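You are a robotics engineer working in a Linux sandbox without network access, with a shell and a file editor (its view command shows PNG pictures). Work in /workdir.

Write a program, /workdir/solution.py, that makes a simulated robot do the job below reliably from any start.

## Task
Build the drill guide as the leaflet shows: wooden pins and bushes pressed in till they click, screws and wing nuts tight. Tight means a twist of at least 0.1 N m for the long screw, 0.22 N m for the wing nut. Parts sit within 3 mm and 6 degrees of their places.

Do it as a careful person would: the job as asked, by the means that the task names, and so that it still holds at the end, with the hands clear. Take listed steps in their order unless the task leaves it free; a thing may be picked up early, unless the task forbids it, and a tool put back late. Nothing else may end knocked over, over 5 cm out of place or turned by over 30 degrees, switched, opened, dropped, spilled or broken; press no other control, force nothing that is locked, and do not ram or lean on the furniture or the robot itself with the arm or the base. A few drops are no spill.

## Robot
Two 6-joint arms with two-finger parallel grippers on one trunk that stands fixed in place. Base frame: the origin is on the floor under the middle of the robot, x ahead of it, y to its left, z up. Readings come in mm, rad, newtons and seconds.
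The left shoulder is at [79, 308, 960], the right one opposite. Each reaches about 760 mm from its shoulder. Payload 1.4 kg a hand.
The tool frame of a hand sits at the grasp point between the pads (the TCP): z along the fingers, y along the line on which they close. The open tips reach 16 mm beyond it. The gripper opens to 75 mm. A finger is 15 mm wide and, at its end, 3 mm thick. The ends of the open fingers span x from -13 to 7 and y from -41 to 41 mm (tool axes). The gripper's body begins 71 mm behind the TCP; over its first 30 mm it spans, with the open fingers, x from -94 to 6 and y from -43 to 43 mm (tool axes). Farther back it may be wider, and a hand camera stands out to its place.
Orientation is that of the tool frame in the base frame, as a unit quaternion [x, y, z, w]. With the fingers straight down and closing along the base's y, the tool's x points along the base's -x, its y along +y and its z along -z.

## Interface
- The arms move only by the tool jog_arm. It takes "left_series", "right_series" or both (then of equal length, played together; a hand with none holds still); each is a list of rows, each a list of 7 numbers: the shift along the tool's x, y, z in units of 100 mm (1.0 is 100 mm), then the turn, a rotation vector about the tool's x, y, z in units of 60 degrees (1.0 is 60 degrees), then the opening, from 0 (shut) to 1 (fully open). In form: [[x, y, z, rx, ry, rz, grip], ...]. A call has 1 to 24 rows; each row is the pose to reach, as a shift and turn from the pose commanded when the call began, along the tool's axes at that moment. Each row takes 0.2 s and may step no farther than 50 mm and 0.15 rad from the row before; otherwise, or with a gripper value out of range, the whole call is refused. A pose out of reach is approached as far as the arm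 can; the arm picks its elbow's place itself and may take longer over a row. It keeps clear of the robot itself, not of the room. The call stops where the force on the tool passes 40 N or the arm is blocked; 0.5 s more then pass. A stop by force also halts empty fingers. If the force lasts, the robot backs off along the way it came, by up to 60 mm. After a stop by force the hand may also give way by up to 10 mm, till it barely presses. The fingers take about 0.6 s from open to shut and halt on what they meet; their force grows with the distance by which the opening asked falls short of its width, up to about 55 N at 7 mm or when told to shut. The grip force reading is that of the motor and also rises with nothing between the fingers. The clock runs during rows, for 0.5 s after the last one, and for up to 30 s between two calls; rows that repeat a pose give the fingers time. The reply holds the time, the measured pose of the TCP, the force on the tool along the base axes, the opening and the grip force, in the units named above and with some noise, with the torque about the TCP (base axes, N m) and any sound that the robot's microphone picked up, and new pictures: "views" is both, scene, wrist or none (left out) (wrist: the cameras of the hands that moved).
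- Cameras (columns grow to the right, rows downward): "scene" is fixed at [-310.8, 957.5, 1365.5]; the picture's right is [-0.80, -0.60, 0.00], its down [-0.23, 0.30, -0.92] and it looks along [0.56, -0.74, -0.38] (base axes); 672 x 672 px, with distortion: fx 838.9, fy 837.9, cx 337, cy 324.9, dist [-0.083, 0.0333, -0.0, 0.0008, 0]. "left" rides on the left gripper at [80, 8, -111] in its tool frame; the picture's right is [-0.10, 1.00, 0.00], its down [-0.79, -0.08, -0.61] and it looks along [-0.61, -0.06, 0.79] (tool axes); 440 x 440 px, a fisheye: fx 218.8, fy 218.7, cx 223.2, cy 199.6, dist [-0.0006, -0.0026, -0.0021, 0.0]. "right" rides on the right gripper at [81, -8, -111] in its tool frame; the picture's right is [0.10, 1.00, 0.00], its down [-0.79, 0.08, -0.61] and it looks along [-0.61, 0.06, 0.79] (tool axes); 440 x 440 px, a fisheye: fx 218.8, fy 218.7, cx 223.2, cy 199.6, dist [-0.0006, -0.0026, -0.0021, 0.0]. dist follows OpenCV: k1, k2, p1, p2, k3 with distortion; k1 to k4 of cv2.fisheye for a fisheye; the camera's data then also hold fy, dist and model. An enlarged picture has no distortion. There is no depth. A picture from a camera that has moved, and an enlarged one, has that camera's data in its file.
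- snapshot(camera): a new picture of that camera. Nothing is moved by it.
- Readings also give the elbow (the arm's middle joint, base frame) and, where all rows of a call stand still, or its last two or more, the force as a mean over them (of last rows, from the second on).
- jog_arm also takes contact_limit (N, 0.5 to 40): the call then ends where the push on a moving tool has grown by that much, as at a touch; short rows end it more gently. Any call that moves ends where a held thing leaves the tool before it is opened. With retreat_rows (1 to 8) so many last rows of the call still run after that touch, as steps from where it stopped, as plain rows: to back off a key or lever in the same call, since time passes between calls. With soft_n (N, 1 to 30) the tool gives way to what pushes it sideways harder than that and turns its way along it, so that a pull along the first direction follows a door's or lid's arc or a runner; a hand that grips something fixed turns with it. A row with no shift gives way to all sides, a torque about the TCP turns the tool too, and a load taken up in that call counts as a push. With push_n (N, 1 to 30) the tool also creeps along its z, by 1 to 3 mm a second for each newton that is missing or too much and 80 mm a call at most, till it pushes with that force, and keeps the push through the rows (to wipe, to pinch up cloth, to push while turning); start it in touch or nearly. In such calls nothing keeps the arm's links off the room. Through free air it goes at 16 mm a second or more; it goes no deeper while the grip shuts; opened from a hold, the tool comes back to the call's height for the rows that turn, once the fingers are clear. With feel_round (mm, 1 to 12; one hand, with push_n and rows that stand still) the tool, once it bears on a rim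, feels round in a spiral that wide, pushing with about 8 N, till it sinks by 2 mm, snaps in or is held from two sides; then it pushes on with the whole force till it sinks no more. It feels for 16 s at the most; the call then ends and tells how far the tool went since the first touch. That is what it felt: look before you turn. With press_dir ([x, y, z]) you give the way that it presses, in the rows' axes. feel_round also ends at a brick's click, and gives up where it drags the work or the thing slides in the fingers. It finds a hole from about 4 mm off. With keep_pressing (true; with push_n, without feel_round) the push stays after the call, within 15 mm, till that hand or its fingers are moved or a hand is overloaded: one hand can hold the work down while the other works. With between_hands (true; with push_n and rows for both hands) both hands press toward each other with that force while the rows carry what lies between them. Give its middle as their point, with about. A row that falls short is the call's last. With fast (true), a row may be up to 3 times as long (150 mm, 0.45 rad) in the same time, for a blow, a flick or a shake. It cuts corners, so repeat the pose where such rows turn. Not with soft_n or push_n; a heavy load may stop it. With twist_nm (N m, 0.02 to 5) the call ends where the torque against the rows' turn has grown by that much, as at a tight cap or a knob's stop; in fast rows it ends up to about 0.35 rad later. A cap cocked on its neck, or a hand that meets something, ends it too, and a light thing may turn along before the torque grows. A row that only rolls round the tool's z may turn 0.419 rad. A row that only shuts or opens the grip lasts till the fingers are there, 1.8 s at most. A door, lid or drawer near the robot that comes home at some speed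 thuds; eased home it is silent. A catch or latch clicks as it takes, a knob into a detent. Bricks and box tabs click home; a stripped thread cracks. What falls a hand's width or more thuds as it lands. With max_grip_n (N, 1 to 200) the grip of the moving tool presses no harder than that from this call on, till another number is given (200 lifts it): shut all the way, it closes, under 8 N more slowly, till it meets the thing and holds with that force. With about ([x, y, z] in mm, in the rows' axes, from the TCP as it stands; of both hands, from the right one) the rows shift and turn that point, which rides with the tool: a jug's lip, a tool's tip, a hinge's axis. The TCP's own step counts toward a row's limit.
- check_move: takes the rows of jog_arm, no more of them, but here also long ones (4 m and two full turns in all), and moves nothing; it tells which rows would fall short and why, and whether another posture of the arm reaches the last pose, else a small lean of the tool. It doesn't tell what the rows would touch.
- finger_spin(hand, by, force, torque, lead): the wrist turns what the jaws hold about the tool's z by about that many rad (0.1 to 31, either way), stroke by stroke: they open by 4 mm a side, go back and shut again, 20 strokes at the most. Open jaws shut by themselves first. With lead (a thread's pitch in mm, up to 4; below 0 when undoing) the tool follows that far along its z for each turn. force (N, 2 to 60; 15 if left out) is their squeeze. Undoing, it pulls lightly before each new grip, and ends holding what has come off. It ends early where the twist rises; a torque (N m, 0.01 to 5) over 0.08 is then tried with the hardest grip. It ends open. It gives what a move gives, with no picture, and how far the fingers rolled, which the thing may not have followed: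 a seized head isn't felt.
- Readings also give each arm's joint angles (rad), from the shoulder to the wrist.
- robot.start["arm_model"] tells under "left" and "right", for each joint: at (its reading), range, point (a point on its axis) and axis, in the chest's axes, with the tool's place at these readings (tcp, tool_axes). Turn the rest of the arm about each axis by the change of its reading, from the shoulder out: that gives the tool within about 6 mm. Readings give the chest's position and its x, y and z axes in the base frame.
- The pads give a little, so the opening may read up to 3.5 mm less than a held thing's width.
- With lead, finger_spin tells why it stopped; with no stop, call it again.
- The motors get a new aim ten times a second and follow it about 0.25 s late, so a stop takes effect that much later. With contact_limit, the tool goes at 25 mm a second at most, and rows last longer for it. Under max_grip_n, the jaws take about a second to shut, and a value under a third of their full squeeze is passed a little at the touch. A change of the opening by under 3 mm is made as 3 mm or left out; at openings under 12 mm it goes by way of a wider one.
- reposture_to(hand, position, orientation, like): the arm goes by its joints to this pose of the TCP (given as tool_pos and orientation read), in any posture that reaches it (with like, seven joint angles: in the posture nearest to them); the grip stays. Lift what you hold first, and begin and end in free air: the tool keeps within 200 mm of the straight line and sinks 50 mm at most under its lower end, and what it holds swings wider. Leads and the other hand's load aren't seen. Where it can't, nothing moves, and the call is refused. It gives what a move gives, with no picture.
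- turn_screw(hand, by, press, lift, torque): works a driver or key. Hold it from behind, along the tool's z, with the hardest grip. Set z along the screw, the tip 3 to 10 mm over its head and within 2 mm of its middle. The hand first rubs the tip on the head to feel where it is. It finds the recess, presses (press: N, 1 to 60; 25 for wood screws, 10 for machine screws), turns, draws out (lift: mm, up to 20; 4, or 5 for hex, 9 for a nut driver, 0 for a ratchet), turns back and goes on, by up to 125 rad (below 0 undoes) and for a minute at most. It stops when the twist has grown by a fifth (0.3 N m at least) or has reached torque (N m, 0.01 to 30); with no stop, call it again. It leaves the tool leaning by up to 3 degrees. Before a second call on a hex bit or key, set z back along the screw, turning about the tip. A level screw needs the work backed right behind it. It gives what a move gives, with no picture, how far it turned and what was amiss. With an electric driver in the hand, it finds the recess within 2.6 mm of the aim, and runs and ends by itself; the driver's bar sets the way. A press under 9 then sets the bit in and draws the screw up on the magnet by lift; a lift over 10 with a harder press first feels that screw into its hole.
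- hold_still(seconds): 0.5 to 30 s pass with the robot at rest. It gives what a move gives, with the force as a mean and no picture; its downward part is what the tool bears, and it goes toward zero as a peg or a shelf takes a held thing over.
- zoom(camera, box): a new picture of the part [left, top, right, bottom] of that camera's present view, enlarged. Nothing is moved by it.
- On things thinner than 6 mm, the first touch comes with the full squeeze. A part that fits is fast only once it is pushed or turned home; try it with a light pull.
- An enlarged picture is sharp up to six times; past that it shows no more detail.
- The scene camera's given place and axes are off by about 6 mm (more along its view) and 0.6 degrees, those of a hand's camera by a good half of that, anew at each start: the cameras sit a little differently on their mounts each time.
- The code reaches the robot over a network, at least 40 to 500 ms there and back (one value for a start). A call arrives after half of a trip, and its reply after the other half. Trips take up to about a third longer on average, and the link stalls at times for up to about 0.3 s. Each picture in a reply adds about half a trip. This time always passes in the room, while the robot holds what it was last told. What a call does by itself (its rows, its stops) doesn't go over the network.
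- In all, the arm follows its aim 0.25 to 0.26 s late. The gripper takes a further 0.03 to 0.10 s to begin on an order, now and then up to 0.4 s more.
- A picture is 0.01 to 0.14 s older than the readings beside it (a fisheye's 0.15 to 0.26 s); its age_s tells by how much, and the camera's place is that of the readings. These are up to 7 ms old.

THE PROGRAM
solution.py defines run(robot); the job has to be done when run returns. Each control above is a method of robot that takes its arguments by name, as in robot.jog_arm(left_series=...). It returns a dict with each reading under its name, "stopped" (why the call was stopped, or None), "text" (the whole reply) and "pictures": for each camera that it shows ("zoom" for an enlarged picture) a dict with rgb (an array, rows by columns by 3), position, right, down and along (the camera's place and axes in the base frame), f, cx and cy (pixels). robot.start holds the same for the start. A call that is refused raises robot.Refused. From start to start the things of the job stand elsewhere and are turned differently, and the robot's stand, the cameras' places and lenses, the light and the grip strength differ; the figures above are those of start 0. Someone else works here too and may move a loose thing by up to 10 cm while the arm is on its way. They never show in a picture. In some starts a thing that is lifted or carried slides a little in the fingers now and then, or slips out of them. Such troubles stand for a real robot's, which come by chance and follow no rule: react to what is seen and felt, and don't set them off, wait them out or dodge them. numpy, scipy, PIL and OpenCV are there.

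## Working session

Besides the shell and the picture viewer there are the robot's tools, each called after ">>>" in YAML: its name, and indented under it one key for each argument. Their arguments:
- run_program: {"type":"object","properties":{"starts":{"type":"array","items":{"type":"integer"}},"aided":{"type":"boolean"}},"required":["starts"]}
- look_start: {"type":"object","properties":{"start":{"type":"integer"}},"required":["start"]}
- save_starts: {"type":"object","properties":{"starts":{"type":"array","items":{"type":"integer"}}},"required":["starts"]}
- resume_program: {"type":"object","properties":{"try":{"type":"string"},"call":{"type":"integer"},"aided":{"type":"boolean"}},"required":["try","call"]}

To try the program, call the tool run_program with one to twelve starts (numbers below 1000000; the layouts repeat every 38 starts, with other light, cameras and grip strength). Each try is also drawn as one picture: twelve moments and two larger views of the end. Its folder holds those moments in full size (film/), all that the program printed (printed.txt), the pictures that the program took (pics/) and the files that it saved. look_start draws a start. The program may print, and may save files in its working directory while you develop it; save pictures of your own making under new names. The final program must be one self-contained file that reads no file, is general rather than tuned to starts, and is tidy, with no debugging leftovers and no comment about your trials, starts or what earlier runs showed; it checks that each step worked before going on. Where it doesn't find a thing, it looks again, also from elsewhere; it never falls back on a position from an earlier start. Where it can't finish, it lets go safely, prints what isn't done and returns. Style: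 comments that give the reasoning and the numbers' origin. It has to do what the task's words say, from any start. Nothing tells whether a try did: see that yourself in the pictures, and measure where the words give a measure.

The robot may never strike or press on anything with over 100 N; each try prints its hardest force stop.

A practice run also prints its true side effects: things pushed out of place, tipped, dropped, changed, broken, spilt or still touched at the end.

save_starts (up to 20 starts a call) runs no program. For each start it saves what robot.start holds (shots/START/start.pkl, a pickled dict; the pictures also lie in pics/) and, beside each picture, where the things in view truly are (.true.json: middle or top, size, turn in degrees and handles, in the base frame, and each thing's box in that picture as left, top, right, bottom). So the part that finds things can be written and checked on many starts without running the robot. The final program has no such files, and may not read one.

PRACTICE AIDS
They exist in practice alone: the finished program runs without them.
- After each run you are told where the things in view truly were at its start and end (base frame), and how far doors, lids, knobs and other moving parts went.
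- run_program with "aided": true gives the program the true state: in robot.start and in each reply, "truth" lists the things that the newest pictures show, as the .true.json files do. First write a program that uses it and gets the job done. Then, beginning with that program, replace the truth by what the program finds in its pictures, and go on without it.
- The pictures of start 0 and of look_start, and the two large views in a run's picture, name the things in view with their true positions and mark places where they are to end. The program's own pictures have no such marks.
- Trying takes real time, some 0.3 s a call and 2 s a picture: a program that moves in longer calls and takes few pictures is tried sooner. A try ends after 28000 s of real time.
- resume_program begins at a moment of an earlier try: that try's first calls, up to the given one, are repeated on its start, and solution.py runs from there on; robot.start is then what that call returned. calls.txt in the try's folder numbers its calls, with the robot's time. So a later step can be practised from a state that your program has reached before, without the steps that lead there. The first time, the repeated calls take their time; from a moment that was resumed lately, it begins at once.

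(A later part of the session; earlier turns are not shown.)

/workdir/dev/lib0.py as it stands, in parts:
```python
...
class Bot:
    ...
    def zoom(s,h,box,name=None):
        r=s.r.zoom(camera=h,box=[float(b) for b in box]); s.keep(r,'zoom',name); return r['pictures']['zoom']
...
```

View /tmp/m.png

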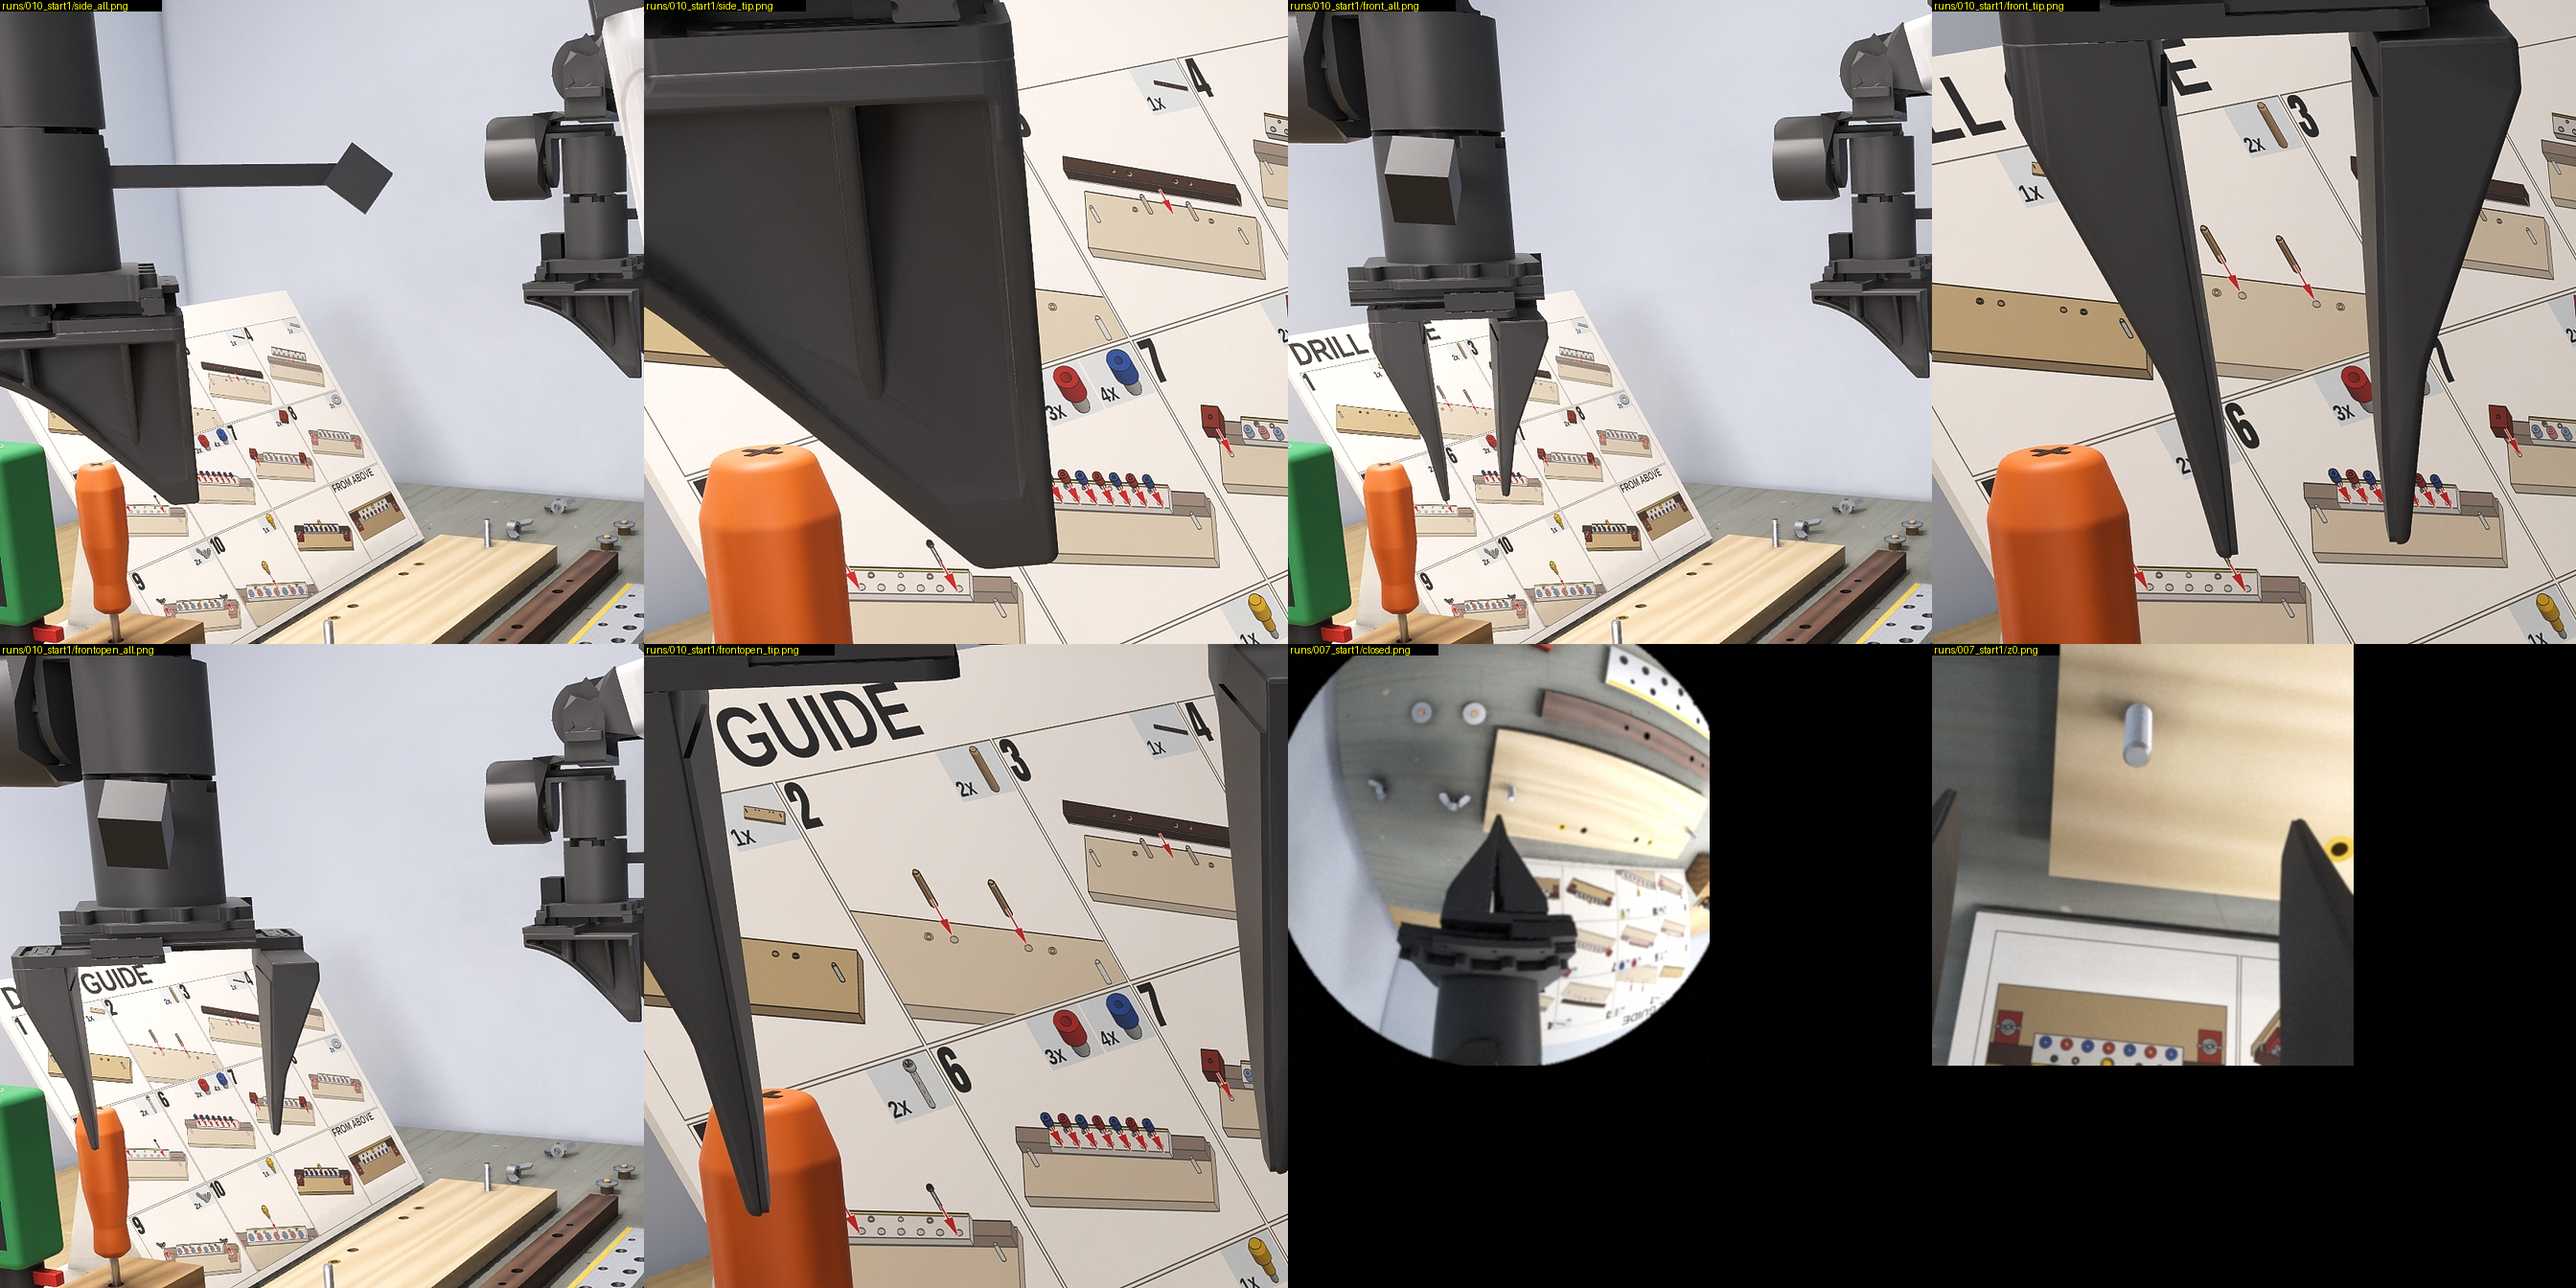

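```bash
cd /workdir/dev; python cal2.py ../runs/009_start0 ../runs/009_start1 ../runs/009_start10 | grep -A1 -E "flex\+base|runs" | grep -v "^--" | grep -v "off cost"; sed -n 1,40p ../runs/009_start0/solution.py; python - <<'EOF'
import pickle
st=pickle.load(open('/workdir/shots/3/start.pkl','rb')); print(st.keys()); print({k:v for k,v in st['pictures']['left'].items() if k!='rgb'}); print(st['left_tool_pos'],st['right_tool_pos'])
for s in range(20):
    st=pickle.load(open(f'/workdir/shots/{s}/start.pkl','rb')); print(s,st['left_tool_pos'],st['right_tool_pos'],st['left_orientation'],st['chest position'],st['pictures']['left']['f'],st['pictures']['left']['cy'],st['pictures']['left']['rgb'].shape)
EOF
```

```text
../runs/009_start0 left 27 [  81.03    7.52 -111.13  -28.41  -31.37   91.8 ] [0.31 0.37 0.23 0.05 0.04 0.05]
   flex+base cost 150 mad [0.36 0.49 0.59 0.2  0.24 0.2 ] off [ 0.08 -3.13  1.1   0.48 -0.76 -1.3 ] cam [-1.9  -1.9   1.36 -0.42 -0.19  0.02]
         flex [-0.    0.18  0.05  0.19 -0.01  0.  ] [ 8.03  1.84 -6.14] [-0. -0. -0.  0. -0.  0.]
../runs/009_start0 right 29 [  80.04   -7.8  -111.17  -30.54  -27.75   81.13] [0.26 0.25 0.26 0.06 0.05 0.04]
   flex+base cost 151 mad [0.55 0.7  0.27 0.15 0.2  0.16] off [ 0.26 -2.97  2.83 -0.35 -1.19  0.92] cam [-1.01  1.05 -1.65  0.22 -0.42 -0.03]
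         flex [-0.    0.15 -0.3   0.56 -0.09 -0.  ] [ 3.13  1.47 -7.11] [-0.  0.  0. -0.  0. -0.]
../runs/009_start1 left 26 [  80.79    7.21 -110.91  -28.46  -31.37   91.7 ] [0.52 0.3  0.3  0.05 0.06 0.05]
   flex+base cost 164 mad [0.53 0.87 0.71 0.13 0.2  0.18] off [-0.17 -1.61  0.63 -0.11  0.36 -1.  ] cam [ 3.94  0.37  0.62  0.03 -0.53 -0.02]
         flex [0.   0.1  0.06 0.49 0.79 0.  ] [ 3.87  0.69 -2.09] [-0. -0. -0.  0.  0. -0.]
../runs/009_start1 right 28 [  80.04   -7.67 -111.17  -30.59  -27.74   81.01] [0.26 0.27 0.18 0.05 0.05 0.04]
   flex+base cost 164 mad [0.36 0.87 0.98 0.18 0.25 0.17] off [ 0.01 -2.1   2.26  2.52 -0.99 -0.94] cam [ 5.33  3.62 -0.72  0.42 -0.54 -0.1 ]
         flex [ 0.    0.16 -0.35  1.15  0.64  0.  ] [11.79  2.8  -5.78] [-0.  0.  0.  0.  0.  0.]
../runs/009_start10 left 21 [  81.03    7.95 -110.98  -28.37  -31.31   91.79] [0.25 0.47 0.29 0.07 0.07 0.06]
   flex+base cost 318 mad [0.42 0.77 0.86 0.11 0.12 0.09] off [-0.01 -2.    0.01 -4.04 -0.26 -4.57] cam [ 4.46  2.13 -0.54  0.11 -0.29 -0.06]
         flex [-0.    0.13  0.17  0.15  1.09  0.  ] [-14.34   2.98  -0.36] [-0.  0. -0. -0. -0.  0.]
../runs/009_start10 right 27 [  80.05   -8.09 -111.15  -30.53  -27.68   81.15] [0.22 0.24 0.22 0.07 0.06 0.04]
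   flex+base cost 126 mad [0.24 0.53 0.4  0.17 0.21 0.22] off [ 0.14 -3.09  2.41 -1.85 -0.54  1.2 ] cam [ 0.47  0.58  0.11 -0.2  -0.36  0.02]
         flex [-0.    0.17 -0.27  0.69  0.46  0.  ] [-3.82  0.64 -5.4 ] [-0.  0.  0. -0. -0.  0.]
import sys,time; sys.path.insert(0,'/workdir/dev')
from lib0 import *
from kin import *
def run(robot):
    b=Bot(robot); rng=np.random.default_rng(1)
    w=[t for t in robot.start['truth'] if t['name']=='wide washer']
    o=np.array([w[0]['centre'][0]-475, min(t['centre'][1] for t in w)+422,0]); pickle.dump((o,robot.start['truth']),open('o.pk','wb'))
    for h in ('right','left'):
        k=0
        while k<30:
            p=np.array([rng.uniform(400,590),rng.uniform(-300,80) if h=='right' else rng.uniform(-80,300),rng.uniform(850,930)])+o
            R=Rot.from_euler('z',rng.uniform(-100,100)*(k%2),degrees=True)*ori(0,rng.uniform(-10,25),rng.uniform(-15,15))
            if ik(h,p,R.as_matrix(),.1) is None or p[0]>520: continue
            p0,R0=b.pose(h)
            if (R*R0.inv()).magnitude()>1.5: continue
            b.go(h,p,R); b.last=robot.hold_still(seconds=.5)
            b.snap(h,f'{h}{k:02d}'); k+=1
        b.go(h,[300,350*SIDE[h],980],ori())
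dict_keys(['stopped', 'text', 'time', 'left_tool_pos', 'left_orientation', 'left_contact_force', 'left_ft_torque', 'left_gripper_width', 'left_grasp_force', 'left_joint angles', 'left_elbow', 'right_tool_pos', 'right_orientation', 'right_contact_force', 'right_ft_torque', 'right_gripper_width', 'right_grasp_force', 'right_joint angles', 'right_elbow', 'chest position', 'chest axes', 'pictures', 'arm_model'])
{'position': array([ 203.8,  435.3, 1074.3]), 'right': array([0.0961, 0.9953, 0.0112]), 'down': array([ 0.7871, -0.0828,  0.6112]), 'along': array([ 0.6092, -0.05  , -0.7914]), 'f': 218.8, 'cx': 223.2, 'cy': 199.6, 'fy': 218.7, 'dist': array([-0.0006, -0.0026, -0.0021,  0.    ]), 'model': 'fisheye', 'age_s': 0.22}
[283.5, 429.4, 963.4] [337.9, -204.1, 965.0]
0 [291.2, 414.7, 963.2] [283.8, -174.7, 1019.7] [-0.001, 1.0, 0.007, -0.001] [-0.0, -0.2, 960.0] 218.8 199.6 (440, 440, 3)
1 [303.4, 388.1, 963.3] [302.5, -254.0, 964.8] [-0.002, 1.0, 0.006, -0.003] [-0.1, 0.1, 960.2] 218.8 199.6 (440, 440, 3)
2 [301.2, 392.2, 963.0] [321.0, -231.1, 965.1] [-0.001, 1.0, 0.006, -0.003] [-0.1, -0.1, 959.9] 218.8 199.6 (440, 440, 3)
3 [283.5, 429.4, 963.4] [337.9, -204.1, 965.0] [0.0, 1.0, 0.006, 0.0] [-0.2, -0.1, 960.1] 218.8 199.6 (440, 440, 3)
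4 [321.4, 88.1, 965.5] [323.1, -226.7, 965.1] [0.002, 1.0, -0.004, 0.001] [-0.2, -0.0, 959.9] 218.8 199.6 (440, 440, 3)
5 [259.3, 465.4, 963.5] [307.4, -128.1, 993.9] [-0.001, 1.0, 0.006, -0.002] [0.1, -0.0, 960.2] 218.8 199.6 (440, 440, 3)
6 [293.4, 409.2, 962.0] [283.4, -175.9, 1021.5] [-0.002, 1.0, 0.005, -0.002] [0.0, -0.1, 960.0] 218.8 199.6 (440, 440, 3)
7 [312.2, 365.5, 962.3] [333.5, -297.2, 992.8] [-0.002, 1.0, 0.005, -0.003] [0.1, -0.0, 960.0] 218.8 199.6 (440, 440, 3)
8 [284.5, 430.5, 1007.5] [352.0, -180.7, 964.8] [-0.001, 1.0, 0.007, 0.002] [0.0, 0.1, 960.1] 218.8 199.6 (440, 440, 3)
9 [303.8, 391.8, 985.3] [308.8, -320.7, 965.0] [-0.002, 1.0, 0.006, 0.0] [-0.0, 0.1, 959.9] 218.8 199.6 (440, 440, 3)
10 [314.0, 361.8, 964.1] [324.9, -312.8, 1024.6] [-0.002, 1.0, 0.006, -0.001] [-0.0, 0.2, 959.9] 218.8 199.6 (440, 440, 3)
11 [281.5, 433.9, 963.1] [346.7, -186.9, 964.9] [-0.001, 1.0, 0.007, 0.001] [0.1, -0.1, 960.1] 218.8 199.6 (440, 440, 3)
12 [274.8, 443.0, 962.7] [301.1, -144.6, 989.1] [-0.002, 1.0, 0.006, 0.001] [-0.1, 0.1, 960.1] 218.8 199.6 (440, 440, 3)
13 [272.3, 449.5, 963.8] [294.7, -156.5, 1004.9] [-0.001, 1.0, 0.005, -0.002] [0.1, -0.1, 959.9] 218.8 199.6 (440, 440, 3)
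14 [298.6, 400.7, 963.9] [289.2, -267.9, 964.6] [-0.002, 1.0, 0.006, -0.001] [-0.0, 0.0, 960.0] 218.8 199.6 (440, 440, 3)
15 [312.7, 119.0, 966.4] [304.7, -134.8, 994.5] [0.002, 1.0, -0.007, 0.004] [-0.1, -0.0, 959.9] 218.8 199.6 (440, 440, 3)
16 [294.3, 412.1, 963.5] [293.1, -264.1, 964.8] [-0.002, 1.0, 0.006, 0.001] [-0.0, 0.1, 960.1] 218.8 199.6 (440, 440, 3)
17 [290.3, 419.8, 964.0] [288.5, -167.2, 991.1] [0.0, 1.0, 0.005, 0.001] [-0.1, 0.0, 960.1] 218.8 199.6 (440, 440, 3)
18 [256.1, 471.2, 963.6] [313.8, -115.0, 965.2] [-0.001, 1.0, 0.007, -0.001] [0.1, 0.0, 960.1] 218.8 199.6 (440, 440, 3)
19 [269.6, 41.0, 1001.0] [275.1, -188.8, 1026.5] [0.002, 1.0, 0.003, 0.001] [0.1, 0.1, 960.1] 218.8 199.6 (440, 440, 3)
```

```bash
mkdir -p /workdir/src; cd /workdir/src; cat > 10_geometry.py <<'EOF'
"""Builds the drill guide of the leaflet with two soft arms and their hand cameras."""
import itertools

import cv2
import numpy as np
from scipy.ndimage import map_coordinates
from scipy.optimize import least_squares
from scipy.spatial import ConvexHull
from scipy.spatial.transform import Rotation

# ======================================================================================
# Poses: 4 x 4 matrices in mm
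# ======================================================================================

X, Y, Z = np.eye(3)


class Trouble(Exception):
    """A step did not work out; the text says what was seen or felt."""


def unit(v):
    return v / np.maximum(np.linalg.norm(v, axis=-1, keepdims=True), 1e-12)


def turn(vector):
    return cv2.Rodrigues(np.array(vector, float))[0]


def turn_vector(axes):
    return Rotation.from_matrix(axes[:3, :3]).as_rotvec()


def pose(position=(0, 0, 0), axes=np.eye(3)):
    T = np.eye(4)
    T[:3, :3], T[:3, 3] = axes, position
    return T


def flat_pose(x, y, z, yaw=0.0):
    return pose((x, y, z), turn(Z * yaw))


def inverse(T):
    return pose(-T[:3, :3].T @ T[:3, 3], T[:3, :3].T)


def place(T, points):
    return np.asarray(points, float) @ T[:3, :3].T + T[:3, 3]


def shifted(T, shift):
    return pose(T[:3, 3] + shift, T[:3, :3])


def swung(T, centre, vector):
    """T turned by a rotation vector about a point."""
    R = turn(vector)
    return pose(centre + R @ (T[:3, 3] - centre), R @ T[:3, :3])


def blend(A, B, share):
    rotation = turn(turn_vector(A[:3, :3].T @ B[:3, :3]) * share)
    return pose(A[:3, 3] + share * (B[:3, 3] - A[:3, 3]), A[:3, :3] @ rotation)


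def gap(A, B):
    """Distance in mm and angle in rad between two poses."""
    cosine = (np.trace(A[:3, :3].T @ B[:3, :3]) - 1) / 2
    return np.linalg.norm(A[:3, 3] - B[:3, 3]), np.arccos(np.clip(cosine, -1, 1))


def heading(v):
    return np.arctan2(v[1], v[0])


def hand_axes(yaw, lean):
    """Tool axes with the fingers down, leant away from the camera, then turned (degrees)."""
    return turn(Z * np.radians(yaw)) @ turn(-Y * np.radians(lean)) @ np.diag([-1.0, 1.0, -1.0])


# ======================================================================================
# Solids: unions of convex pieces, with the edges that a camera would see
# ======================================================================================

def circle(radius, z, x=0.0, y=0.0, count=32):
    a = np.arange(count) * 2 * np.pi / count
    return np.c_[x + radius * np.cos(a), y + radius * np.sin(a), np.full(count, float(z))]


def lathe(*profile, x=0.0, y=0.0):
    """Corners of a turned piece, from (diameter, height) pairs."""
    return np.vstack([circle(diameter / 2, z, x, y) for diameter, z in profile])


def block(xs, ys, zs):
    return np.array(list(itertools.product(xs, ys, zs)), float)


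def faces_of(corners):
    return np.unique(ConvexHull(corners).equations.round(6), axis=0)


def screened(points, eye, pieces, slack=0.15):
    """Which points a convex piece (given by its faces) hides from the eye."""
    hidden = np.zeros(len(points), bool)
    for faces in pieces:
        start = points @ faces[:, :3].T + faces[:, 3] + slack
        rate = (eye - points) @ faces[:, :3].T
        crossing = -start / np.where(abs(rate) < 1e-9, 1e-9, rate)
        enter = np.where(rate < 0, crossing, 0).max(1, initial=0)
        leave = np.where(rate >= 0, crossing, 1).min(1, initial=1)
        hidden |= enter < leave
    return hidden


class Solid:
    """A shape. Holes are drawn on it as rings (x, y, z, diameter, +1 on top or -1 below)."""

    def __init__(self, pieces, rings=(), spacing=1.2):
        self.corners = np.vstack(pieces)
        self.pieces = [faces_of(piece) for piece in pieces]
        self.low, self.high = self.corners.min(0), self.corners.max(0)
        self.middle = (self.low + self.high) / 2
        self.radius = np.linalg.norm(self.corners - self.middle, axis=1).max()
        edges = []
        for piece in pieces:
            hull = ConvexHull(piece)
            for i, k in itertools.product(range(len(hull.simplices)), range(3)):
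                j = hull.neighbors[i, k]
                first, second = hull.equations[[i, j], :3]
                if i < j and first @ second < 0.9999:
                    a, b = piece[np.delete(hull.simplices[i], k)]
                    edges.append((a, b, first, second, first @ second < 0.8))
        for x, y, z, diameter, side in rings:
            rim = circle(diameter / 2, z, x, y, 20)
            edges += [(a, b, Z * side, Z * side, True) for a, b in zip(rim, np.roll(rim, 1, 0))]
        rows = []
        for a, b, first, second, sharp in edges:
            count = int(np.ceil(np.linalg.norm(b - a) / spacing))
            rows += [np.r_[a + (b - a) * (i + 0.5) / count, unit(b - a), first, second, sharp]
                     for i in range(count)]
        self.samples = np.array(rows)

    def edges(self, eye):
        """Points and directions on the outline and on the sharp edges that face the eye."""
        point, along, first, second = np.split(self.samples[:, :12], 4, axis=1)
        facing = [((eye - point) * normal).sum(1) > 0 for normal in (first, second)]
        seen = (facing[0] ^ facing[1]) | (facing[0] & (self.samples[:, 12] > 0))
        point, along = point[seen], along[seen]
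        seen = ~screened(point, eye, self.pieces) if len(self.pieces) > 1 else slice(None)
        return point[seen], along[seen]


EOF
cat > 20_bench.py <<'EOF'
# ======================================================================================
# The bench and its parts, measured from pictures
# ======================================================================================
# All places are in the bench's frame, which is tied to the wooden racks that are fixed on
# the mat: x away from the robot, y to its left, z up from the floor. Where each arm stands
# in this frame is part of its calibration.

MAT = 742.0
TABLE = 730.0
MAT_X, MAT_Y = (320.0, 860.0), (-562.0, 338.0)

# Holes as (x, y, z, diameter), in the frame of what they are drilled in.
RACK_HOLES = np.array([(405, 168 + 40 * i, 756, 13) for i in range(4)]
                      + [(460, 188 + 40 * i, 756, 13) for i in range(3)]
                      + [(525, 162, 758, 6), (525, 204, 758, 6)], float)
BOARD_HOLES = np.array([(40, y, 21, d) for y, d in ((-80, 6), (-48, 10), (48, 10), (80, 6))], float)
PLATE_HOLES = np.array([(-13, 32 * i, 12, 12.2) for i in range(-3, 4)]
                       + [(10, y, 12, d) for y, d in ((-80, 6.8), (-48, 10.6), (48, 10.6), (80, 6.8))]
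                       + [(11, 0, 12, 8.6)], float)
FENCE_HOLES = np.array([(0, y, 20, d) for y, d in ((-80, 6.6), (-48, 10.6), (48, 10.6), (80, 6.6))], float)


EOF
cat > 30_arm.py <<'EOF'
# ======================================================================================
# The arms
# ======================================================================================

# Joint ranges and link lengths are those of robot.start["arm_model"], written for the six
# joints that move: base yaw, shoulder, elbow, wrist pitch, wrist yaw, roll.
JOINT_LOW = np.array([-2.5, -1.536, -1.536, -1.536, -1.536, -2.059])
JOINT_HIGH = np.array([2.5, 2.059, 1.483, 1.536, 1.536, 2.059])
JOINT_AXES = np.array([Z, Y, Y, Y, Z, X])
LINKS = np.array([(20, 0, 0), (0, 0, 264), (245, 0, 60), (74, 0, 0), (0, 0, 0), (166.3, 0, -44)], float)
TOOL_AXES = np.array([[0, 0, 1.0], [0, 1, 0], [-1, 0, 0]])
LINK_MASSES = np.array([0, 1.4, 1.0, 0.45, 0.4, 0.7])  # kg, rough: they only shape the sag


def chain(q):
    """The frame of each link at its joint, and last the tool's pose, from the arm's foot."""
    frames, R, p = [], np.eye(3), np.zeros(3)
    for angle, axis, link in zip(q, JOINT_AXES, LINKS):
        R = R @ turn(axis * angle)
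        frames.append(pose(p, R))
        p = p + R @ link
    return frames + [pose(p, R @ TOOL_AXES)]


def joints_for(T):
    """Joint angles for a tool pose, elbow up. Beyond the reach the arm is left stretched."""
    wrist = T[:3, 3] - 166.3 * T[:3, 2] - 44 * T[:3, 0]
    yaw = heading(wrist)
    M = turn(-Z * yaw) @ T[:3, :3] @ TOOL_AXES.T
    side, pitch = np.arcsin(np.clip(M[1, 0], -1, 1)), np.arctan2(-M[2, 0], M[0, 0])
    roll = np.arctan2(-M[1, 2], M[1, 1])
    out, up = np.hypot(wrist[0], wrist[1]) - 20 - 74 * np.cos(pitch), wrist[2] + 74 * np.sin(pitch)
    upper, fore = 264, np.hypot(245, 60)
    bend = np.arccos(np.clip((out ** 2 + up ** 2 - upper ** 2 - fore ** 2) / (2 * upper * fore), -1, 1))
    shoulder = np.arctan2(out, up) - np.arctan2(fore * np.sin(bend), upper + fore * np.cos(bend))
    elbow = bend - np.arctan2(245, 60)
    return np.array([yaw, shoulder, elbow, pitch - shoulder - elbow, side, roll])


def weight_torques(q):
    """What the arm's own weight puts on each joint, N m."""
    frames = chain(q)
    origins = np.array([frame[:3, 3] for frame in frames]) / 1000
    weights = np.outer(LINK_MASSES, -9.81 * Z)
    moments = np.cross((origins[:-1] + origins[1:]) / 2, weights)
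    about_joints = np.cumsum(moments[::-1], 0)[::-1] - np.cross(origins[:-1], np.cumsum(weights[::-1], 0)[::-1])
    return np.array([frame[:3, :3] @ axis @ m for frame, axis, m in zip(frames, JOINT_AXES, about_joints)])


def finger_pieces(opening):
    """The two fingers as convex pieces in the tool's frame: wedges with a blunt tip."""
    sections = [(16, -6, 3), (-11, -32, 7.5), (-49, -68, 22), (-71, -94, 28)]  # z, back edge, thickness
    return [np.vstack([block((back, 6.5), side * (opening / 2 + np.array([0, thick])), (z,))
                       for z, back, thick in pair])
            for side in (-1, 1) for pair in zip(sections, sections[1:])]


HAND_PIECES = [block((-94, 8), (-45, 45), (-101, -71)), block((-74, -14), (-30, 30), (-205, -101))]
CAMERA_PIECES = [block((66, 104), (-24, 24), (-140, -103)), block((-14, 66), (-14, 14), (-128, -114))]

# An arm's errors: its foot's place (3), joint zeros (6), sag per N m (6), and the camera's
# seat (3 + 3). The spreads follow the figures given for the robot.
ERROR_SPREAD = np.r_[150, 150, 8, [0.045] * 6, 1e-5, 0.002, 0.004, 0.01, 0.01, 1e-5, [3.5] * 3, [0.007] * 3]


class Arm:
    """One arm. Its methods take and give true poses in the bench's frame."""

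    def __init__(self, robot, name, latest):
        self.robot, self.name, self.latest = robot, name, latest
        self.side = 1 if name == "left" else -1
        self.foot = np.array([60.0, 300.0 * self.side, 960.0])
        self.errors = np.zeros(len(ERROR_SPREAD))
        self.lens = {key: value for key, value in robot.start["pictures"][name].items() if key != "rgb"}
        self.mount = inverse(self.read_pose()) @ camera_pose(self.lens)
        self.tip_error = np.zeros(3)
        self.opening = 75.0

    # ---- between readings and truth

    def read(self, what):
        return self.latest[f"{self.name}_{what}"]

    def read_pose(self):
        axes = Rotation.from_quat(self.read("orientation")).as_matrix()
        return pose(np.array(self.read("tool_pos")) - self.foot, axes)

    def flange(self, q, torques, errors):
        return shifted(chain(q + errors[3:9] + errors[9:15] * torques)[-1], self.foot + errors[:3])

    def seat(self, errors):
        return pose(errors[15:18], turn(errors[18:21]))

    def true_pose(self, reading):
        q = joints_for(reading)
        return self.flange(q, weight_torques(q), self.errors) @ pose(self.tip_error)

    def joints(self, T):
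        """The joint readings at which the tool truly is at T."""
        q = joints_for(shifted(T @ pose(-self.tip_error), -self.foot - self.errors[:3])) - self.errors[3:9]
        return q - self.errors[9:15] * weight_torques(q)

    def pose(self):
        return self.true_pose(self.read_pose())

    def eye(self):
        """The camera's true pose in the tool's frame."""
        return pose(-self.tip_error) @ self.mount @ self.seat(self.errors)

    def width(self):
        return self.read("gripper_width")

    def slack(self, T):
        """How far (rad) the joints stay from their limits and from a straight elbow at T."""
        q = joints_for(shifted(T, -self.foot - self.errors[:3]))
        read = q - self.errors[3:9]
        straight = min(q[2], read[2]) + np.arctan2(245, 60) - 0.25
        return min((read - JOINT_LOW).min(), (JOINT_HIGH - read).min(), straight)

    # ---- moving

    def rows(self, poses):
        """jog_arm rows that lead through true poses."""
        back = inverse(self.read_pose())
        steps = [back @ chain(self.joints(T))[-1] for T in poses]
        return [[*(T[:3, 3] / 100).tolist(), *(turn_vector(T) / np.radians(60)).tolist(), self.opening / 75]
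                for T in steps]

    def call(self, control, **arguments):
        reply = getattr(self.robot, control)(**arguments)
        self.latest.update(reply)
        return reply

    def jog(self, rows, **options):
        return self.call("jog_arm", **{f"{self.name}_series": rows}, **options)

    def line(self, goal, step=20.0, swing=0.12):
        start = self.pose()
        distance, angle = gap(start, goal)
        count = int(np.ceil(max(distance / step, angle / swing, 1)))
        return [blend(start, goal, (i + 1) / count) for i in range(count)]

    def follow(self, poses, **options):
        """Runs through poses, in as many calls as needed. Returns why it stopped early, if it did."""
        for first in range(0, len(poses), 20):
            part = poses[first:first + 20]
            # The arm rests a little off the last pose sent, so each call starts with a bridge.
            reply = self.jog(self.rows(self.line(part[0], 45, 0.145) + part[1:]), **options)
            if reply["stopped"]:
                return reply["stopped"]
        return None

    def settle(self, goal, tolerance=0.6, tries=5, step=20.0):
        """Goes straight to a pose in free air and trims off what the joints' friction leaves."""
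        for _ in range(tries):
            stopped = self.follow(self.line(goal, step))
            distance, angle = gap(self.pose(), goal)
            if stopped or (distance < tolerance and angle < 0.012 * max(1, tolerance)):
                return stopped
        return None

    def grip(self, opening, **options):
        """Moves the fingers alone and returns the opening that they reach."""
        self.opening = float(np.clip(opening, 0, 75))
        self.jog([[0.0] * 6 + [self.opening / 75]] * 2, **options)
        return self.width()

    # ---- looking

    def snapshot(self):
        return View(self, self.robot.snapshot(camera=self.name)["pictures"][self.name])

    def close_up(self, points, margin=6.0):
        """An enlarged picture that holds the given points, with a margin in mm."""
        local = place(inverse(self.pose() @ self.eye()), np.atleast_2d(points))
        pixels = project(self.lens, local)
        half = np.ptp(pixels, axis=0).max() / 2 + margin * self.lens["f"] / np.linalg.norm(local, axis=1).min()
        half = np.clip(half, 37, 150)  # a box of 74 px is the sixfold enlargement
        centre = np.clip((pixels.min(0) + pixels.max(0)) / 2, half, 439 - half)
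        box = np.r_[centre - half, centre + half].tolist()
        return View(self, self.robot.zoom(camera=self.name, box=box)["pictures"]["zoom"])


EOF
python - <<'EOF'
import re
s=open('/workdir/src/30_arm.py').read()
s=s.replace('self.mount = inverse(self.read_pose()) @ camera_pose(self.lens)','self.mount = inverse(self.read_pose()) @ shifted(camera_pose(self.lens), -self.foot)')
open('/workdir/src/30_arm.py','w').write(s)
EOF
cat > 40_views.py <<'EOF'
# ======================================================================================
# Pictures
# ======================================================================================

def camera_pose(picture):
    axes = np.c_[picture["right"], picture["down"], picture["along"]]
    return pose(picture["position"], Rotation.from_matrix(axes).as_matrix())


def bent(lens, angle):
    return angle * (1 + sum(k * angle ** (2 * i + 2) for i, k in enumerate(lens["dist"])))


def project(lens, points):
    """Pixels of points given in the camera's frame."""
    if lens.get("model") == "fisheye":
        off_axis = np.maximum(np.hypot(points[:, 0], points[:, 1]), 1e-9)
        scale = bent(lens, np.arctan2(off_axis, points[:, 2])) / off_axis
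    else:
        scale = 1 / np.maximum(points[:, 2], 1e-3)
    return points[:, :2] * scale[:, None] * (lens["f"], lens.get("fy", lens["f"])) + (lens["cx"], lens["cy"])


class View:
    """A picture of a hand camera, with the camera's true pose."""

    def __init__(self, arm, picture):
        self.arm, self.lens, self.rgb = arm, picture, picture["rgb"]
        self.q = joints_for(shifted(camera_pose(picture), -arm.foot) @ inverse(arm.mount))
        self.torques = weight_torques(self.q)
        self.opening = arm.width()
        self.hand = [faces_of(piece) for piece in finger_pieces(self.opening) + HAND_PIECES]
        self.update()

    def camera(self, errors):
        return self.arm.flange(self.q, self.torques, errors) @ self.arm.mount @ self.arm.seat(errors)

    def update(self):
        """Takes up the arm's present calibration."""
        self.pose = self.camera(self.arm.errors)
        self.eye = self.pose[:3, 3]
        self.tool = self.pose @ inverse(self.arm.eye())

    def pixels(self, points):
        return project(self.lens, place(inverse(self.pose), points))

    def rays(self, pixels):
        lens = self.lens
        flat = (pixels - np.array([lens["cx"], lens["cy"]])) / (lens["f"], lens.get("fy", lens["f"]))
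        radius = angle = np.linalg.norm(flat, axis=1)
        if lens.get("model") == "fisheye":
            for _ in range(3):
                angle = angle + radius - bent(lens, angle)
        else:
            angle = np.arctan(radius)
        return np.c_[unit(flat) * np.sin(angle)[:, None], np.cos(angle)] @ self.pose[:3, :3].T

    def on_plane(self, pixels, z):
        rays = self.rays(pixels)
        return self.eye + rays * ((z - self.eye[2]) / np.minimum(rays[:, 2], -1e-3))[:, None]

    def scale(self, point):
        """Pixels per mm at a point."""
        return self.lens["f"] / np.linalg.norm(point - self.eye, axis=-1)

    def shows(self, points, margin=1.0, border=4):
        """Which points lie in the picture and are not behind the hand itself (mm of margin)."""
        pixels = self.pixels(points)
        seen = ((pixels > border) & (pixels < np.array(self.rgb.shape[1::-1]) - 1 - border)).all(1)
        seen &= unit(points - self.eye) @ self.pose[:3, 2] > 0.5  # the fisheye's rim is black
        back = inverse(self.tool)
        seen[seen] = ~screened(place(back, points[seen]), place(back, self.eye), self.hand, -margin)
        return seen


def dark_spots(view):
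    """Pixels of round dark spots: peaks of the smaller curvature of the brightness."""
    brightness = np.log(view.rgb.max(2).astype(np.float32) + 15)
    best = 0
    for size in (1.2, 1.8, 2.6, 3.8, 5.5):
        smooth = cv2.GaussianBlur(brightness, (0, 0), size)
        xx, yy, xy = (cv2.Sobel(smooth, -1, dx, dy) / 4 for dx, dy in ((2, 0), (0, 2), (1, 1)))
        best = np.maximum(best, size ** 2 * ((xx + yy) / 2 - np.hypot((xx - yy) / 2, xy)))
    rows, columns = np.nonzero((best == cv2.dilate(best, np.ones((5, 5)))) & (best > 0.06))
    return np.c_[columns, rows].astype(float)


def rim_centre(view, hole, start):
    """The pixel of a hole's centre, from the brightness step round its rim; None if it has none."""
    grey = cv2.GaussianBlur(view.rgb.astype(np.float32).mean(2), (0, 0), 0.5)
    rim = view.pixels(circle(hole[3] / 2, hole[2], hole[0], hole[1], 16)) - view.pixels(hole[None, :3])
    normal = unit((np.roll(rim, 1, 0) - np.roll(rim, -1, 0))[:, ::-1] * (1, -1))
    normal *= np.sign((normal * rim).sum(1))[:, None]
    steps = np.arange(-2.5, 2.6, 0.25)
    centre = start
    for _ in range(3):
        probe = (centre + rim)[:, None] + steps[:, None] * normal[:, None]
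        profile = map_coordinates(grey, probe.T[::-1], order=1, mode="nearest").T
        rise = np.maximum(np.diff(profile, axis=1), 0) ** 3 + 1e-9
        offset = rise @ (steps[1:] + steps[:-1]) / 2 / rise.sum(1)
        terms = np.c_[normal, np.ones(len(rim))]
        answer = np.linalg.lstsq(terms, offset, rcond=None)[0]
        centre = centre + answer[:2]
    good = np.std(terms @ answer - offset) < 0.45 and abs(answer[2]) < 1.0
    return centre if good and np.median(profile[:, -1] - profile[:, 0]) > 12 else None


def moved_holes(T, holes):
    return np.c_[place(T, holes[:, :3]), holes[:, 3]]


def find_pattern(view, spots, holes, z, least, yaw_limit=np.pi, stretch=0.15):
    """Looks for a pattern of holes on a level top at height z, before the camera is trusted.

    Pairs of spots are tried as pairs of holes; the best trials are then fitted with a
    homography's affine part, which takes up a few degrees of camera error. Returns the
    pattern's pose and the matches as (hole number, pixel), or None.
    """
    points = view.on_plane(spots, z)
    keep = (np.linalg.norm(points - view.eye, axis=1) < 2.0 * (view.eye[2] - z)) & view.shows(points, 4)
    spots, found = spots[keep], points[keep, :2] @ (1, 1j)
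    model = holes[:, :2] @ (1, 1j)
    trials = []
    for i, j in itertools.combinations(range(len(model)), 2):
        if 60 < abs(model[j] - model[i]) < 170:
            ratio = (found[None] - found[:, None]) / (model[j] - model[i])
            a, b = np.nonzero((abs(abs(ratio) - 1) < stretch) & (abs(np.angle(ratio)) <= yaw_limit))
            trials += list(found[a, None] + ratio[a, b, None] * (model - model[i]))
    if not trials:
        return None
    trials = np.array(trials)
    misses = np.array([abs(column[:, None] - found).min(1) for column in trials.T])
    best = None
    terms = np.c_[np.ones(len(model)), model, 0.02 * model.conj()]
    for guess in trials[np.argsort(-np.exp(-(misses / 4) ** 2).sum(0))[:12]]:
        for limit in (6, 4, 3):
            distance = abs(guess[:, None] - found)
            nearest, matched = distance.argmin(1), distance.min(1) < limit
            if matched.sum() < least:
                break
            answer = np.linalg.lstsq(np.vstack([terms[matched], [0, 0, 0.1]]),
                                     np.r_[found[nearest[matched]], 0], rcond=None)[0]
            guess = terms @ answer
        else:
            score = np.exp(-(distance.min(1) / 3) ** 2).sum()
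            if best is None or score > best[0]:
                T = flat_pose(answer[0].real, answer[0].imag, z - holes[0, 2], np.angle(answer[1]))
                best = score, T, [(i, spots[nearest[i]]) for i in np.nonzero(matched)[0]]
    return best and best[1:]


def match_holes(view, spots, holes, reach=3.0):
    """Pairs holes at known places with their exact pixels."""
    matches = []
    for i in np.nonzero(view.shows(holes[:, :3], 7, 8))[0]:
        offsets = spots - view.pixels(holes[i:i + 1, :3])
        distance = np.linalg.norm(offsets, axis=1)
        steep = unit(view.eye - holes[i, :3])[2] > 0.5
        if steep and distance.min(initial=np.inf) < 1 + reach * view.scale(holes[i, :3]):
            centre = rim_centre(view, holes[i], spots[distance.argmin()])
            if centre is not None:
                matches.append((i, centre))
    return matches


def adjust(arms, sightings, patterns, poses):
    """Fits the arms' errors and the flat poses of loose patterns to all sightings at once.

    sightings: (view, pattern name, matches). Patterns missing from `poses` are fixed on the
    bench. The spread of the errors is the prior. Returns the median miss in pixels.
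    """
    size, loose = len(ERROR_SPREAD), list(poses)
    views = list(dict.fromkeys(view for view, _, _ in sightings))

    def unpack(x):
        errors = {arm: x[i * size:(i + 1) * size] * ERROR_SPREAD for i, arm in enumerate(arms)}
        flat = x[len(arms) * size:].reshape(-1, 3)
        return errors, {name: flat_pose(a, b, poses[name][2, 3], yaw / 100) for name, (a, b, yaw) in zip(loose, flat)}

    def misses(x):
        errors, places = unpack(x)
        back = {view: inverse(view.camera(errors[view.arm])) for view in views}
        return np.concatenate([
            project(view.lens, place(back[view] @ places.get(name, np.eye(4)), patterns[name][[i for i, _ in pairs], :3]))
            - [pixel for _, pixel in pairs] for view, name, pairs in sightings]).ravel()

    def costs(x):
        # 0.5 px: what the error model leaves unexplained. Beyond 1 px a miss counts less and less.
        miss = misses(x)
        return np.r_[miss / 0.5 / (1 + miss ** 2) ** 0.25, x[:len(arms) * size]]

    start = np.concatenate([arm.errors / ERROR_SPREAD for arm in arms]
                           + [(*poses[name][:2, 3], 100 * heading(poses[name][:, 0])) for name in loose])
    x = least_squares(costs, start, method="lm", diff_step=None, max_nfev=12 * len(start), ftol=1e-4).x
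    errors, places = unpack(x)
    for arm in arms:
        arm.errors = errors[arm]
    poses.update(places)
    return np.median(abs(misses(x)))


EOF
cat > ../build.py <<'EOF'
import glob,sys
src=''.join(open(f).read() for f in sorted(glob.glob('/workdir/src/[0-9]*.py')))
open('/workdir/dev/main.py','w').write(src.rstrip()+'\n')
EOF
cd ..; python build.py; cat > dev/t_cal.py <<'EOF'
import pickle,glob,sys,time
from main import *
np.set_printoptions(precision=2,suppress=True,linewidth=170)
class R: pass
for run in sys.argv[1:]:
    s=int(run.split('start')[1]); r=R(); r.start=pickle.load(open(f'/workdir/shots/{s}/start.pkl','rb')); latest=dict(r.start)
    arms=[Arm(r,h,latest) for h in('left','right')]; o=pickle.load(open(run+'/o.pk','rb'))[0]
    views=[]
    for a in arms:
        a.errors[:3]=-o
        for f in sorted(glob.glob(f'{run}/{a.name}*.pkl'))[:10]: views.append(View(a,pickle.load(open(f,'rb'))['pic']))
    t=time.time(); S=[]; poses={}; pat=dict(racks=RACK_HOLES,plate=PLATE_HOLES,board=BOARD_HOLES)
    for v in views:
        v.spots=dark_spots(v)
        for name,z,least,yl in(('racks',756,7,.5),('plate',754,8,np.pi)):
            f=find_pattern(v,v.spots,pat[name],z,least,yl)
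            if f:
                S.append((v,name,f[1])); print(v.arm.name,name,len(v.spots),f[0][:3,3],round(np.degrees(heading(f[0][:,0]))),len(f[1]))
                if name!='racks': poses[name]=f[0]
    print('t',time.time()-t); print(adjust(arms,S,pat,poses),time.time()-t)
    poses['board']=flat_pose(570,-112,742)
    for it in range(2):
        S=[]
        for v in views:
            v.update()
            for name in pat:
                m=match_holes(v,v.spots,moved_holes(poses.get(name,np.eye(4)),pat[name]))
                if m: S.append((v,name,m))
        print(sum(len(m) for _,_,m in S),adjust(arms,S,pat,poses),time.time()-t)
    for a in arms: print(a.errors[:3]+o,np.degrees(a.errors[3:15]),a.errors[15:18],np.degrees(a.errors[18:]))
    for k,T in poses.items(): print(k,T[:3,3],np.degrees(heading(T[:,0])))
EOF
cd dev; python t_cal.py ../runs/009_start0 ../runs/009_start10
```

```text
left racks 231 [-14.36  43.31   0.  ] -1 8
left racks 222 [-12.67  21.99   0.  ] -2 9
left racks 242 [-17.18  14.28   0.  ] -1 9
left racks 243 [-14.88  -0.18   0.  ] -1 8
left racks 235 [-9.67  6.96  0.  ] -1 9
left plate 235 [ 380.4  -114.93  742.  ] -2 10
left racks 249 [-14.45   7.44   0.  ] -1 9
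left plate 249 [ 382.29 -115.86  742.  ] -2 12
left racks 241 [-17.53  13.26   0.  ] -2 9
left racks 250 [-18.1    9.52   0.  ] -1 9
left racks 217 [-13.25  16.04   0.  ] -1 9
left racks 244 [-15.38  10.36   0.  ] -1 9
left plate 244 [ 379.54 -113.83  742.  ] -1 9
right plate 235 [ 381.67 -108.24  742.  ] 0 12
right plate 220 [ 380.63 -110.51  742.  ] 1 11
right plate 223 [ 381.15 -110.67  742.  ] 0 12
right racks 226 [-12.62   0.84   0.  ] 0 7
right plate 226 [ 380.76 -110.01  742.  ] 1 12
right plate 200 [ 381.16 -106.47  742.  ] 1 11
right plate 250 [ 381.73 -107.71  742.  ] 0 12
right plate 255 [ 381.96 -110.54  742.  ] 1 11
right plate 227 [ 380.7  -109.66  742.  ] 1 10
t 1.177903413772583
0.310330510049468 2.0994880199432373
265 0.23838978450547899 4.248686790466309
265 0.2392938386247465 6.056632995605469
[5.32 3.11 3.23] [ 0.26 -0.93  0.39  0.04 -1.05 -1.22  0.    0.08  0.09  0.43  0.56  0.  ] [-2.77 -1.69  5.23] [-0.11  0.44  0.41]
[ 6.6  -1.13 -5.7 ] [ 0.51 -3.15  2.4  -0.47 -1.04  0.93  0.    0.16 -0.12  0.29  1.13 -0.  ] [-0.29  2.07  0.21] [-0.15 -0.01  0.03]
plate [ 385.82 -113.32  742.  ] 0.1879552915443714
board [ 569.59 -112.69  742.  ] -0.12362570121818005
left plate 236 [389.8 -87.6 742. ] -6 12
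left racks 283 [-9.6  46.61  0.  ] -5 8
left plate 283 [367.22 -81.61 742.  ] -4 12
left racks 259 [-6.79 56.86  0.  ] -6 9
left plate 259 [376.06 -87.3  742.  ] -5 12
left racks 259 [-5.93 60.24  0.  ] -6 8
left racks 253 [ 0.78 49.87  0.  ] -6 8
left plate 253 [369.06 -83.03 742.  ] -4 12
left racks 267 [-2.33 66.57  0.  ] -7 7
left racks 259 [-4.65 52.7   0.  ] -6 8
left plate 259 [368.85 -87.45 742.  ] -4 11
left racks 276 [ 0.99 48.49  0.  ] -5 9
right racks 189 [-3.42  1.04  0.  ] 1 8
right plate 189 [ 380.9  -123.94  742.  ] 2 12
right plate 162 [ 377.99 -113.08  742.  ] 0 12
right plate 190 [ 376.2  -107.59  742.  ] 0 12
right plate 152 [ 379.83 -117.04  742.  ] 1 12
right racks 175 [ 2.62 -1.29  0.  ] 0 8
right plate 175 [ 381.97 -120.32  742.  ] 2 12
right plate 191 [ 379.11 -109.61  742.  ] 0 8
right plate 201 [ 383.92 -118.79  742.  ] 1 9
t 1.2042651176452637
0.25892109750812153 2.4582905769348145
281 0.22227381362950638 4.6954169273376465
282 0.22920530977489761 6.567235231399536
[-12.44   1.86   2.53] [ 0.14 -1.57 -0.69 -5.   -0.54 -4.58  0.    0.09  0.52 -0.5   1.62 -0.  ] [ 0.89 -2.71 -5.2 ] [-0.28  0.12 -0.09]
[-1.96 -1.4  -2.32] [ 0.42 -3.21  2.37 -2.27 -0.65  1.32  0.    0.16 -0.14  0.77  0.44  0.  ] [ 0.01 -0.4   1.85] [-0.06  0.21  0.2 ]
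plate [ 386.03 -112.85  742.  ] 0.11174132857134583
board [ 570.14 -112.33  742.  ] 0.13393321918093953
```

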